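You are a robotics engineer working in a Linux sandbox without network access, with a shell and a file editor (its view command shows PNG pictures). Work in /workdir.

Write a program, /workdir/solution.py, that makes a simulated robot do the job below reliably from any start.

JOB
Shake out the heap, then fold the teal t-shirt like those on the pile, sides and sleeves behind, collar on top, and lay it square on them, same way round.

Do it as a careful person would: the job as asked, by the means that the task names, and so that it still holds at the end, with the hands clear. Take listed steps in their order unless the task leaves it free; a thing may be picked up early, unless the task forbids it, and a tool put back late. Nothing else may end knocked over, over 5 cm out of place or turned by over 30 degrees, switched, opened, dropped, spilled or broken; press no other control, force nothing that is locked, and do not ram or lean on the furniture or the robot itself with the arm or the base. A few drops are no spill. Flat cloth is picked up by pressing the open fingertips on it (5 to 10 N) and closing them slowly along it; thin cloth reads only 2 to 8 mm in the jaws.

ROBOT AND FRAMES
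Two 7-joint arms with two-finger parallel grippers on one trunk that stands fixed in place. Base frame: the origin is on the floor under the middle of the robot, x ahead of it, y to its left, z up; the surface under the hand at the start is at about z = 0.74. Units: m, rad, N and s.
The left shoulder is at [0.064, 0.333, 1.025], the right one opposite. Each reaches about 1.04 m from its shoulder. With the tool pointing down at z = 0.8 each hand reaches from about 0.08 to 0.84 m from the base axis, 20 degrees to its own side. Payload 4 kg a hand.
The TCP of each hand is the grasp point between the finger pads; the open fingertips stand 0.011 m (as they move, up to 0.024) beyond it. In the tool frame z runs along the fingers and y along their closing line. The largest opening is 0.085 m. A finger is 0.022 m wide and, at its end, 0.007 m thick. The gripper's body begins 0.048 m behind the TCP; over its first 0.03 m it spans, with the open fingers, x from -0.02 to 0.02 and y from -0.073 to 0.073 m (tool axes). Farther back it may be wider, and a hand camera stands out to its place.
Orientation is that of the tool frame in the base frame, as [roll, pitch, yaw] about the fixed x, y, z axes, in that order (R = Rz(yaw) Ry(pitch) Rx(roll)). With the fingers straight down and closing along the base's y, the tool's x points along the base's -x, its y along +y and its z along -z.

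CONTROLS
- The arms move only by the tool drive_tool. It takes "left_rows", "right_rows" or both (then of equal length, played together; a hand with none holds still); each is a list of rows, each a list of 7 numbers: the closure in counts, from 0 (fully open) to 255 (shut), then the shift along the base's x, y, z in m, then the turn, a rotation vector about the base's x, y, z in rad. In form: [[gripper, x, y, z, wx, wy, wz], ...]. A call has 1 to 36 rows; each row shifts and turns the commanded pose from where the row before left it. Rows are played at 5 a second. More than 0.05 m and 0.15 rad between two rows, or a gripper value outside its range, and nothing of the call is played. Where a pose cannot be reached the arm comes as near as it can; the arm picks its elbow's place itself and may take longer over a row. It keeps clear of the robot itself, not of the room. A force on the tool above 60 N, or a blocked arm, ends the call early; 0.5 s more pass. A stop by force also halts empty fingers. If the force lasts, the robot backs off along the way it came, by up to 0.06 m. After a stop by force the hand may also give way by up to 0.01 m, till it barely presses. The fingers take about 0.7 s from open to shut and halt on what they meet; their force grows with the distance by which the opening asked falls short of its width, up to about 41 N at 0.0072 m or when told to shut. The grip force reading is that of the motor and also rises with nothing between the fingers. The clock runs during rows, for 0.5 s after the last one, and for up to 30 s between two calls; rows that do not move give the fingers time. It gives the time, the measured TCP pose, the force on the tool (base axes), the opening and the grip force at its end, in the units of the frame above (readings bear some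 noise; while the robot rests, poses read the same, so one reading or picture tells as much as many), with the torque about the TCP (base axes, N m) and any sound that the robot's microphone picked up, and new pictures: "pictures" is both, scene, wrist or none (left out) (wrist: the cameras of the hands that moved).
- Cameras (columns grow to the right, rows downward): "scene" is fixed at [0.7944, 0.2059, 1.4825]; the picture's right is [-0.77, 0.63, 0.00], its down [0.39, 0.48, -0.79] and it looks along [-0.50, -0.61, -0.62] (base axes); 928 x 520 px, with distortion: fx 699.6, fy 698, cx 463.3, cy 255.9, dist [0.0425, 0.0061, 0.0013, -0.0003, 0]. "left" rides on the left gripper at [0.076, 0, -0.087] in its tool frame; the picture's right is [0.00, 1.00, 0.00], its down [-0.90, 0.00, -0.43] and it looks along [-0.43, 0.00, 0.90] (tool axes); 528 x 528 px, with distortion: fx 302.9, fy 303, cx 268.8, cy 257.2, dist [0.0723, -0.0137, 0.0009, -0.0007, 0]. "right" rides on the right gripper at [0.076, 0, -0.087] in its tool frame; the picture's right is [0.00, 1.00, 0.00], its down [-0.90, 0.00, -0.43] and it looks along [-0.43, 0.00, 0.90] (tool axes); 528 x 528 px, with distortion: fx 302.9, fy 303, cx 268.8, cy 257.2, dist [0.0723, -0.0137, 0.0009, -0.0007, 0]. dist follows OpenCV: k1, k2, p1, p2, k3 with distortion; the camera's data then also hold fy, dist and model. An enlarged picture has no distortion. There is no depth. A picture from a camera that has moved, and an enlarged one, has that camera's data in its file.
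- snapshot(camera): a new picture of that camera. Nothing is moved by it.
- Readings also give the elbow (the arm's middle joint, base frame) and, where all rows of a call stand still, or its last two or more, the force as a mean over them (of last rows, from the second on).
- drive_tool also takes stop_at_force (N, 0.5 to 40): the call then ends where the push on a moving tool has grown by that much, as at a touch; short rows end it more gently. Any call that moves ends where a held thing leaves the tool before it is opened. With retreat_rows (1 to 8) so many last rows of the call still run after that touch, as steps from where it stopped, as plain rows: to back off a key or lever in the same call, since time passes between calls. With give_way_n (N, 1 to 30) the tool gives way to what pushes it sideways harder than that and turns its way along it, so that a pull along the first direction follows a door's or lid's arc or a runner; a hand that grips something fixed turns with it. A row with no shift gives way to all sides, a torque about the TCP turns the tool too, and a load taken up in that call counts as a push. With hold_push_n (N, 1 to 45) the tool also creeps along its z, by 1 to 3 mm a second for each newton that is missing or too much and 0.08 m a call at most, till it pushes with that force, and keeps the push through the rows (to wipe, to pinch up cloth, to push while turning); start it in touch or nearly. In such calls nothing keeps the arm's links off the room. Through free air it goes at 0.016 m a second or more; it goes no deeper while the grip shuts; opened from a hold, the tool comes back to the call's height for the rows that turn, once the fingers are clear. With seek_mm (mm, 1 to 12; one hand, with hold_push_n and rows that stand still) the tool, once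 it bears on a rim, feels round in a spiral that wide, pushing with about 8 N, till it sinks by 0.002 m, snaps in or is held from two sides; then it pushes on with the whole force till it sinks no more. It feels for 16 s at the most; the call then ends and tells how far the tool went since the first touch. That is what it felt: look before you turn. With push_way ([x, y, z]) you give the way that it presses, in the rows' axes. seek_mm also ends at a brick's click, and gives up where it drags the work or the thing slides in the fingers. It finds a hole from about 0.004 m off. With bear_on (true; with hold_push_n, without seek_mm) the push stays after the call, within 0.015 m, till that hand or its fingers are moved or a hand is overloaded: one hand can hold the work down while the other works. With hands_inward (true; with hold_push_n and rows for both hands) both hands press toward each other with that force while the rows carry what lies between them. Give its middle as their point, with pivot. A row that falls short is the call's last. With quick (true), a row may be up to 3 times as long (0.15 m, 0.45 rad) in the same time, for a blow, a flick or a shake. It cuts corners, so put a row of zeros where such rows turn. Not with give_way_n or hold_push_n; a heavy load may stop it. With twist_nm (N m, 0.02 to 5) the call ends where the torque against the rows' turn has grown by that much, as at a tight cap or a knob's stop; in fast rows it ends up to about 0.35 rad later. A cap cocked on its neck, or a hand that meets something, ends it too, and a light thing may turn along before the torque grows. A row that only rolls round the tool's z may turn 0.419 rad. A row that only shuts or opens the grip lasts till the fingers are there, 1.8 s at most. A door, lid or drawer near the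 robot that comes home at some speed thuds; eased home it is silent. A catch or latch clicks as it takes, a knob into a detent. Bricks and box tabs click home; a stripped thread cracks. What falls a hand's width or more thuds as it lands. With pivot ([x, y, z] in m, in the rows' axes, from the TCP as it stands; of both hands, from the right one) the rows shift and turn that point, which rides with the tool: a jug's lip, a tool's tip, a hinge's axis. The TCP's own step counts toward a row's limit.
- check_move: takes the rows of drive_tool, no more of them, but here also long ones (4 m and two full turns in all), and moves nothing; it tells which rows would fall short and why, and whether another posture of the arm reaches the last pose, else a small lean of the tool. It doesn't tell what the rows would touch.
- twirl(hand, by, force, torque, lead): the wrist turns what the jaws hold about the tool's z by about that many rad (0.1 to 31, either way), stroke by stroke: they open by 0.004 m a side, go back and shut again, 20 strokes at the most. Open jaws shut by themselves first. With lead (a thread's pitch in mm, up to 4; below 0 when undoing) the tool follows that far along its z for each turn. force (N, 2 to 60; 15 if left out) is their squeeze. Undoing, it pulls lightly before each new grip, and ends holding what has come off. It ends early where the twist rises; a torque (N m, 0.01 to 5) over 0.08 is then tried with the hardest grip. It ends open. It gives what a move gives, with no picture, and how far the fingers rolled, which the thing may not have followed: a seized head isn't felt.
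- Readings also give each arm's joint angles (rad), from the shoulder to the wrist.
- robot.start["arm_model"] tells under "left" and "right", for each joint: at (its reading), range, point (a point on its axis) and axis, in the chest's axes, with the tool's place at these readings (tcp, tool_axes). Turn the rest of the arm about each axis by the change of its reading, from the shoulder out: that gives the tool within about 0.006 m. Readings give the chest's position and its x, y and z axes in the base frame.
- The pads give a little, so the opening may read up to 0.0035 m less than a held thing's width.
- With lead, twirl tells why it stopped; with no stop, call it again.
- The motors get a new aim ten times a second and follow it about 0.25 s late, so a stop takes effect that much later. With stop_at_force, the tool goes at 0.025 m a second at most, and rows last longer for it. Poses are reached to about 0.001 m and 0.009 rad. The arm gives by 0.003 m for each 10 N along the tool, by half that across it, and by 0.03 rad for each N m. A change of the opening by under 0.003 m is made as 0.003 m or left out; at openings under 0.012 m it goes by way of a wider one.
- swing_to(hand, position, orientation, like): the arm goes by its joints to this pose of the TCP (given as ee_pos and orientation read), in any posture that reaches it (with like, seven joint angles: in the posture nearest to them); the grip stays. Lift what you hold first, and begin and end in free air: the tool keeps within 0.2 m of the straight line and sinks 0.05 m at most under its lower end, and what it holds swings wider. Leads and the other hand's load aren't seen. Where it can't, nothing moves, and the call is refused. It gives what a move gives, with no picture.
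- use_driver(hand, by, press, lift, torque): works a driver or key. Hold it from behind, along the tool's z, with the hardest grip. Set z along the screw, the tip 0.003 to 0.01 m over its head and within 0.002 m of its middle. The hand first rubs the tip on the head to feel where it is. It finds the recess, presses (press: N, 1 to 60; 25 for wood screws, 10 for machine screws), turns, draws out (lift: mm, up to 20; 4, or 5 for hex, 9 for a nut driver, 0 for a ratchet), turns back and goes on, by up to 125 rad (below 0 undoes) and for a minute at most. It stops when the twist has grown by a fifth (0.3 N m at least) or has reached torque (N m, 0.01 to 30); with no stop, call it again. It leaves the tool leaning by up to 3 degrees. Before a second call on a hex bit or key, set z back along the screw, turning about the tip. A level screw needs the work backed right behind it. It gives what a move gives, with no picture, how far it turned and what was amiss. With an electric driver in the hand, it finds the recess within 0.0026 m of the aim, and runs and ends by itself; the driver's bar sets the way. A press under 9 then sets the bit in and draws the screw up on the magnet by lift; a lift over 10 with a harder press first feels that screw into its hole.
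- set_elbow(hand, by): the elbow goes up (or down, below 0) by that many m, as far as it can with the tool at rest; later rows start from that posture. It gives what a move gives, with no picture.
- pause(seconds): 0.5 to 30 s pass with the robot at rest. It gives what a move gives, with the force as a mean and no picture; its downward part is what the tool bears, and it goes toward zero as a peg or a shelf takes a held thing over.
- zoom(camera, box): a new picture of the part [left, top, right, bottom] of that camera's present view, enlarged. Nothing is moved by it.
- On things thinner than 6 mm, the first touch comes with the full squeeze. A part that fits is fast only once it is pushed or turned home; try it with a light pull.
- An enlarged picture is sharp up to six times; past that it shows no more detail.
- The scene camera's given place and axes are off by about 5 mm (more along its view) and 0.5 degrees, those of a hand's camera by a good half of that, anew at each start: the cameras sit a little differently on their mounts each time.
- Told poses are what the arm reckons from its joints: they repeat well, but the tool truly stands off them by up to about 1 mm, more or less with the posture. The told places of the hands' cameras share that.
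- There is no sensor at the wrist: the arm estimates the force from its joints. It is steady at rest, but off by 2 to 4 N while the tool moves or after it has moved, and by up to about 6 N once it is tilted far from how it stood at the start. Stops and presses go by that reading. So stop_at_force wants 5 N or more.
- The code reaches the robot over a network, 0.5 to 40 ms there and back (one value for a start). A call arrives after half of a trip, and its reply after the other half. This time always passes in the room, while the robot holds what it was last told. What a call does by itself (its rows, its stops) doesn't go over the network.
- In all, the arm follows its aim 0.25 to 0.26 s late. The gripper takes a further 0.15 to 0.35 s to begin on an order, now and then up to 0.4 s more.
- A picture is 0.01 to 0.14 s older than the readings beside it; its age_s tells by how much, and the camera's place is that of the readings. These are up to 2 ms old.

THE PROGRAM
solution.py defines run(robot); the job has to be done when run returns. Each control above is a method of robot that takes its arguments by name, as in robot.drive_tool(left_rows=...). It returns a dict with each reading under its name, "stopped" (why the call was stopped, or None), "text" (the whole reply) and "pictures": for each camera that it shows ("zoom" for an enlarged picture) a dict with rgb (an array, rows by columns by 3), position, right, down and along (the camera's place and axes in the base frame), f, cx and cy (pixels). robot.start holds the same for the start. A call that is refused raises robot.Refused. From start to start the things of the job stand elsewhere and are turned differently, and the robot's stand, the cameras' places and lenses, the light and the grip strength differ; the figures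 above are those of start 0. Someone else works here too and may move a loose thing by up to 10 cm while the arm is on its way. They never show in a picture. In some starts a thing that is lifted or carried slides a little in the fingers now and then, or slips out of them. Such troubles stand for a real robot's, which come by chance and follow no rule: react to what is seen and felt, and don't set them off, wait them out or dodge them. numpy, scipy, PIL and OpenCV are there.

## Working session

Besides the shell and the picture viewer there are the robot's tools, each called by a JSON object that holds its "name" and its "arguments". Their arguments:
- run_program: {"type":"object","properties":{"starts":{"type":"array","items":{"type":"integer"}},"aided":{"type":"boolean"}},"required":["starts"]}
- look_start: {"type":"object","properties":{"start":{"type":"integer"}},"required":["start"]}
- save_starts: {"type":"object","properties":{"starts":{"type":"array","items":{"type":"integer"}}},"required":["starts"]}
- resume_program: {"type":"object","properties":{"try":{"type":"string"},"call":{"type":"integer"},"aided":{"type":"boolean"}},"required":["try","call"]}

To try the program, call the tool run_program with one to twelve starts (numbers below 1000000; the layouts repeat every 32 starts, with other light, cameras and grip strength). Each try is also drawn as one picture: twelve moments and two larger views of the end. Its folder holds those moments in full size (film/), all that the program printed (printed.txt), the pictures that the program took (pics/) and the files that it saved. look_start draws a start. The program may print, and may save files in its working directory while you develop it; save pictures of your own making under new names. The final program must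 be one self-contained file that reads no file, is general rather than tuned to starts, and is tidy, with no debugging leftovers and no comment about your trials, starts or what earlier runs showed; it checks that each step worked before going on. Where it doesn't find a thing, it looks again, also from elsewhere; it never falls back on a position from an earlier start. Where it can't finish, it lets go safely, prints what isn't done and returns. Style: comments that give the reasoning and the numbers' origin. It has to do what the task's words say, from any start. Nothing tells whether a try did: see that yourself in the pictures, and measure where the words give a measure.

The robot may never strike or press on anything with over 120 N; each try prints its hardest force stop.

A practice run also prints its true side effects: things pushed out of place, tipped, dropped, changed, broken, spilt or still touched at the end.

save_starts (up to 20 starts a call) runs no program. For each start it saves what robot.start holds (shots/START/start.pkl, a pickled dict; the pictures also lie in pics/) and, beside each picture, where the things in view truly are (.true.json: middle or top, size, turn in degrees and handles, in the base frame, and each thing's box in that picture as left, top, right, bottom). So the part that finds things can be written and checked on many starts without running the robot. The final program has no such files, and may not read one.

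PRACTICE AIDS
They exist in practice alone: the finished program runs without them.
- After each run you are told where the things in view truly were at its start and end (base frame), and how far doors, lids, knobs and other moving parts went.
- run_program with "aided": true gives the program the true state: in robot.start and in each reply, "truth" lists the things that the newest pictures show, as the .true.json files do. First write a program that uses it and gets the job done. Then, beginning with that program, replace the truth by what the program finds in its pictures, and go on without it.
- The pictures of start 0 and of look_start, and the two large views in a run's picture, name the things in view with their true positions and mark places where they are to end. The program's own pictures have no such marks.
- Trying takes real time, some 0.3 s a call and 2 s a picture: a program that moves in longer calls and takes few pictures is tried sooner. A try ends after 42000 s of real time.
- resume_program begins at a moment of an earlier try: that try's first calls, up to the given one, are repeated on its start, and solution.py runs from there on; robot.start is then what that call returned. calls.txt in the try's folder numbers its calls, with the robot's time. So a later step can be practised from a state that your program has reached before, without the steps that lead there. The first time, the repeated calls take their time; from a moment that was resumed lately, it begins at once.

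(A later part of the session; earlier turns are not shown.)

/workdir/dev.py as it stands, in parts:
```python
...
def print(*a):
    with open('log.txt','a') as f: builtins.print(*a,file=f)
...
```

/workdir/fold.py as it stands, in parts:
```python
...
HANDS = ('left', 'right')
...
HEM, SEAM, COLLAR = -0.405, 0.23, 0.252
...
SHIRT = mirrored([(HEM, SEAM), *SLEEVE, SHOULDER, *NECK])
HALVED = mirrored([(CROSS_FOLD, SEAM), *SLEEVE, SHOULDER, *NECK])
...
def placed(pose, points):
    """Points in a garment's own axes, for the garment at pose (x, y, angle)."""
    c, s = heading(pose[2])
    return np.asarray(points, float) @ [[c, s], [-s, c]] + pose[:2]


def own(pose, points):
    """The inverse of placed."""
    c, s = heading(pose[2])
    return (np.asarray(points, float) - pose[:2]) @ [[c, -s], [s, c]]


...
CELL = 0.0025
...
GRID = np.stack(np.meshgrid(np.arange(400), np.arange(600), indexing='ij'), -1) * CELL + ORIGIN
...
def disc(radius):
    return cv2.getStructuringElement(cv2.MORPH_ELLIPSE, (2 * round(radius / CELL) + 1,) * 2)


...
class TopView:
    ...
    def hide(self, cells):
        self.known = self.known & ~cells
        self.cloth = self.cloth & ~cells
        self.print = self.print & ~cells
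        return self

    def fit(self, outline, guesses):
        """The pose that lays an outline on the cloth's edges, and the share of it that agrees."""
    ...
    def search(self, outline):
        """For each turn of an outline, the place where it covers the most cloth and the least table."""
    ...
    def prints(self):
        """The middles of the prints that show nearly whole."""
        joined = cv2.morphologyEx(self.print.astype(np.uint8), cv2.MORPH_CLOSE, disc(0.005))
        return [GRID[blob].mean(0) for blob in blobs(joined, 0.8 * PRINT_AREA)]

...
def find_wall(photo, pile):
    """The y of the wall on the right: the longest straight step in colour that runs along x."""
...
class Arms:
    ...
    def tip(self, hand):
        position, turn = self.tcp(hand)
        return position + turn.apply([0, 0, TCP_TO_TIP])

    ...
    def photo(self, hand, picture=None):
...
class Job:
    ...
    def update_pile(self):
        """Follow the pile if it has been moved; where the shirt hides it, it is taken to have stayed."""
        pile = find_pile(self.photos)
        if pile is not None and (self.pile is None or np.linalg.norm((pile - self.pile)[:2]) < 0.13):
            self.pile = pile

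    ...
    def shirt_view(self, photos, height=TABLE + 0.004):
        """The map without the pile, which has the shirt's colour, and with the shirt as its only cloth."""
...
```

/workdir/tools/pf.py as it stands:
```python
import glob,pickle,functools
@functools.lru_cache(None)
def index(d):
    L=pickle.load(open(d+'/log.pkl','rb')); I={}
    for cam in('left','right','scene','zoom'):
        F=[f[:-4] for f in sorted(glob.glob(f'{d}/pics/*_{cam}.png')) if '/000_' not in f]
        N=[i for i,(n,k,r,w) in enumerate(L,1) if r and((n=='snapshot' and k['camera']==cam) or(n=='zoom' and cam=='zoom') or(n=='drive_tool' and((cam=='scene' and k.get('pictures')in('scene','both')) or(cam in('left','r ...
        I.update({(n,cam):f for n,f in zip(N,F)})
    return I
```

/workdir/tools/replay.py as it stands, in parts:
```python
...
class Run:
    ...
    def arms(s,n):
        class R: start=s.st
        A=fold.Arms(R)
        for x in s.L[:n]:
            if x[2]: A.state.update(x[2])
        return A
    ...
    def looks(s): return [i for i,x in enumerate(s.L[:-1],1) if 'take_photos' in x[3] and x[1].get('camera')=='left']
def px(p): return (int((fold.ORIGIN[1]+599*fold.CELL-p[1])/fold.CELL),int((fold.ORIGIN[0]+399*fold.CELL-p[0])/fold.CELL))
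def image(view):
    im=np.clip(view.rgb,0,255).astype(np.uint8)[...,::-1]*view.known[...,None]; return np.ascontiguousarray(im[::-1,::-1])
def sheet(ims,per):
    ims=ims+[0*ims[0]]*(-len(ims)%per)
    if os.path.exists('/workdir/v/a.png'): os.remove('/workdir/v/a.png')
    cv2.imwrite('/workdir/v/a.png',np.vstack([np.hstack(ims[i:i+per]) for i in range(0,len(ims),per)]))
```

View /workdir/v/a.png

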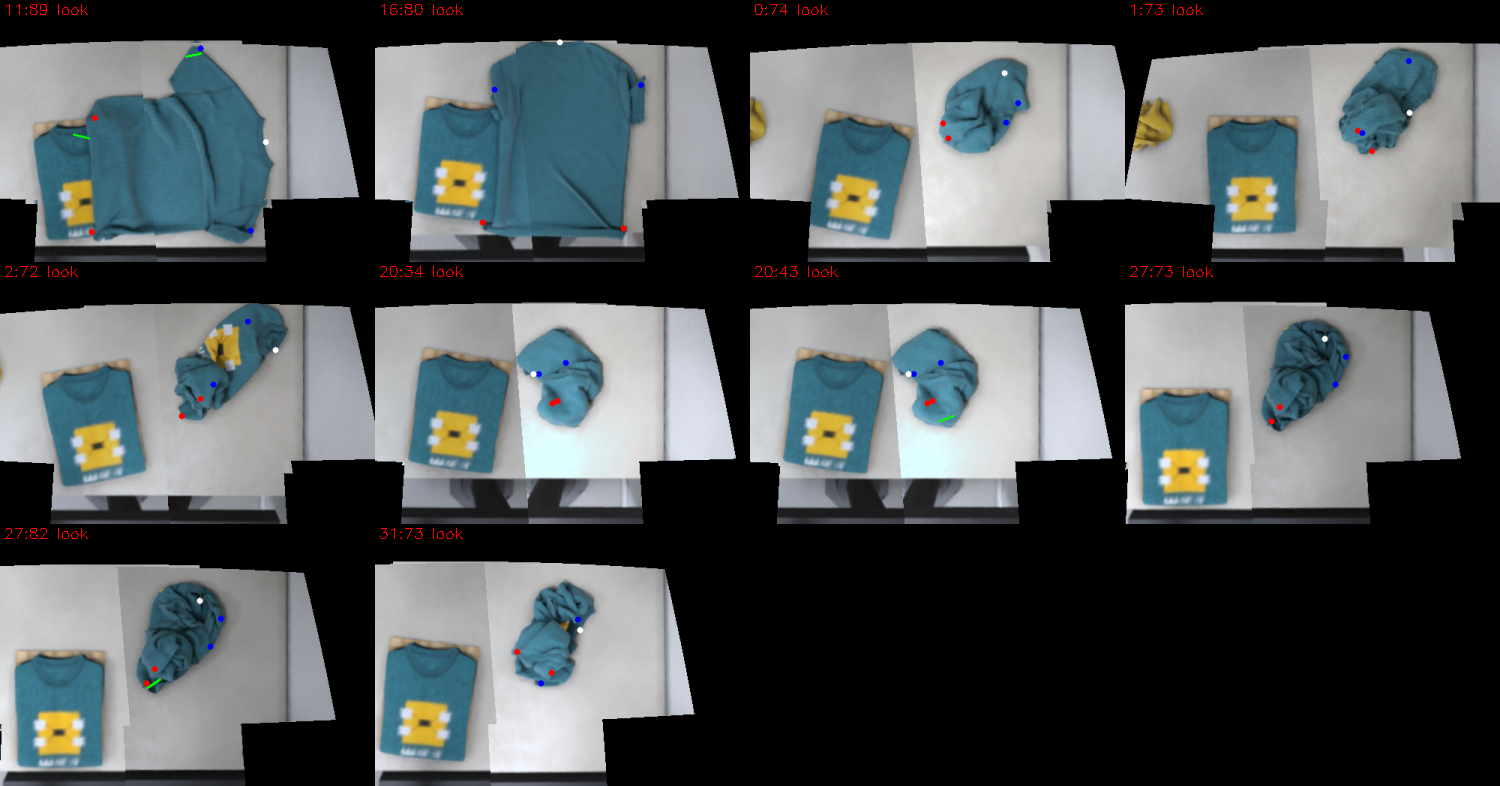

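```bash
cd /workdir/tools; cat >> replay.py <<'E'
def job(R,n):
    """a Job as it stood after call n"""
    class B: start=R.st
    J=fold.Job(B); J.arms=R.arms(n); J.photos=[R.photo(i) for i in (R.looks()[0],R.looks()[0]+1)]; J.update_pile()
    w=fold.find_wall(J.photos[1],J.pile); J.wall=J.pile[1]-.66 if w is None else w; J.right=max(J.wall,J.pile[1]-.7); J.near=max(.26,J.pile[0]-.17)
    return J
def outline(im,pose,O,c=(0,0,255)): cv2.polylines(im,[np.array([px(q) for q in fold.placed(pose,O)])],True,c,1)
E
cat > /tmp/a.py <<'E'
import sys; sys.path.insert(0,'/workdir/tools')
from replay import *
from fold import *
ims=[]
for r,n in((10,39),(11,72),(18,39),(29,51),(16,62),(19,61)):
    R=Run(f'013_start{r}'); J=job(R,n); A=R.arms(n-4); ends={h:A.tip(h)[:2] for h in HANDS}
    view=J.shirt_view([R.photo(n)]).hide(GRID[...,0]<ends['right'][0]+.15); im=image(view); out=[]
    for hand,side in zip(HANDS,(1,-1)):
        guesses=[(*(ends[hand]+(dx,dy)-placed((0,0,-side*angle),(HEM,side*SEAM))),-side*angle) for angle in range(24,58,5) for dx in np.arange(-.12,.05,.02) for dy in np.arange(-.08,.09,.02)]
        pose,ag=view.fit(SHIRT,guesses); outline(im,pose,SHIRT,(0,0,255) if side>0 else (255,0,0))
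        out.append((round(ag,2),pose.round(2),(placed(pose,(HEM,side*SEAM))-ends[hand]).round(2)))
    print(r,out); ims.append(im[30:380,70:570])
sheet(ims,3)
E
python /tmp/a.py
```

```text
10 [(np.float64(0.62), array([  0.42,  -0.07, -61.44]), array([0.06, 0.06])), (np.float64(0.15), array([ 0.46,  0.09, 31.88]), array([-0.13, -0.03]))]
11 [(np.float64(0.71), array([  0.44,  -0.1 , -44.13]), array([0.03, 0.1 ])), (np.float64(0.27), array([0.5 , 0.07, 6.21]), array([-0.16,  0.18]))]
18 [(np.float64(0.55), array([  0.37,  -0.24, -56.23]), array([0.06, 0.06])), (np.float64(0.2), array([ 0.38, -0.15, 37.81]), array([-0.08, -0.1 ]))]
29 [(np.float64(0.69), array([  0.48,  -0.11, -50.87]), array([0.08, 0.1 ])), (np.float64(0.3), array([0.55, 0.05, 1.41]), array([-0.17,  0.19]))]
16 [(np.float64(0.53), array([  0.4 ,  -0.07, -32.26]), array([-0.13,  0.08])), (np.float64(0.26), array([ 0.28, -0.25, 93.99]), array([ 0.22, -0.25]))]
19 [(np.float64(0.66), array([  0.19,  -0.14, -74.42]), array([0.02, 0.03])), (np.float64(0.16), array([  0.56,   0.24, -11.93]), array([-0.17,  0.46]))]
```

View /workdir/v/a.png

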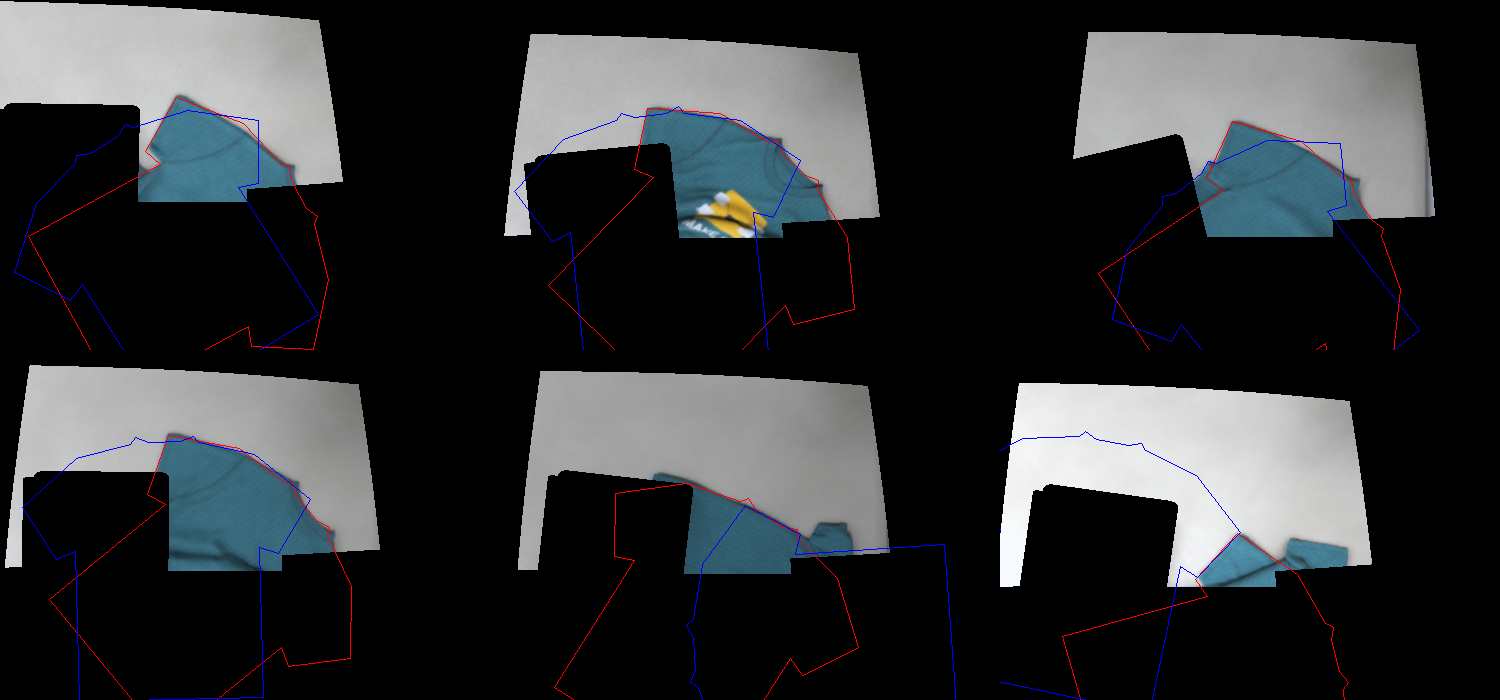

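```bash
cd /workdir/tools; cat > /tmp/b.py <<'E'
import sys; sys.path.insert(0,'/workdir/tools')
from replay import *
from fold import *
ims=[]
for r,n,kind in((10,56,0),(18,56,0),(29,69,0),(11,89,0),(16,80,0),(10,73,1),(18,73,1),(29,86,1)):
    R=Run(f'013_start{r}'); J=job(R,n); ph=[R.photo(n),R.photo(n+1)]; view=J.shirt_view(ph); pr=view.prints()
    if kind: pose,ag=view.fit(HALVED,[(*pr[0],a) for a in range(-180,180,4)])
    else: pose,ag=view.fit(SHIRT,view.search(SHIRT))
    im=image(view); outline(im,pose,HALVED if kind else SHIRT)
    v=J.shirt_view(ph[1:]); red,green,blue=v.rgb.transpose(2,0,1)
    plain=v.known&(red<.39*(green+blue)); plain=cv2.erode((plain&v.cloth).astype(np.uint8),disc(.0075)).astype(np.float32)
    L=np.log(green+blue); sm=lambda s:cv2.GaussianBlur(L*plain,(0,0),s)/(cv2.GaussianBlur(plain,(0,0),s)+1e-6)
    d=(sm(1)-sm(5))*plain; b=np.clip(128+d*700,0,255).astype(np.uint8); b=cv2.cvtColor(b,cv2.COLOR_GRAY2BGR); b[d<-.08]=(0,0,255); b=np.ascontiguousarray(b[::-1,::-1])
    P=view.print; pts=GRID[P]; info=''
    if len(pts):
        rect=cv2.minAreaRect(pts.astype(np.float32)); info=f'print area {P.sum()*CELL**2:.4f} rect {np.round(rect[1],3)} {rect[2]:.1f} own {own(pose,rect[0]).round(3)}'
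    print(r,n,pose.round(3),round(ag,2),'dark',((d<-.08).sum()*CELL**2).round(5),info)
    ims+=[im[30:380,170:570],b[30:380,170:570]]
sheet(ims,4)
E
python /tmp/b.py
```

```text
10 56 [  0.563  -0.083 -77.998] 0.44 dark 0.00182 print area 0.0142 rect [0.135 0.135] 15.9 own [ 0.007 -0.02 ]
18 56 [  0.515  -0.262 -76.122] 0.54 dark 0.00852 print area 0.0111 rect [0.137 0.108] 11.3 own [ 0.033 -0.001]
29 69 [  0.574  -0.149 -63.261] 0.41 dark 0.00747 print area 0.0107 rect [0.136 0.103] 8.1 own [ 0.026 -0.07 ]
11 89 [  0.5    -0.172 -79.177] 0.37 dark 0.01102 
16 80 [ 0.64  -0.132 -1.091] 0.51 dark 0.00873 
10 73 [  0.505   0.052 -20.791] 0.62 dark 0.0014 print area 0.0141 rect [0.133 0.138] 70.7 own [ 0.002 -0.015]
18 73 [  0.451  -0.103 -11.636] 0.43 dark 0.00328 print area 0.0122 rect [0.128 0.131] 69.8 own [ 0.013 -0.034]
29 86 [  0.471  -0.025 -18.904] 0.46 dark 0.00508 print area 0.0139 rect [0.138 0.132] 61.1 own [ 0.008 -0.049]
```

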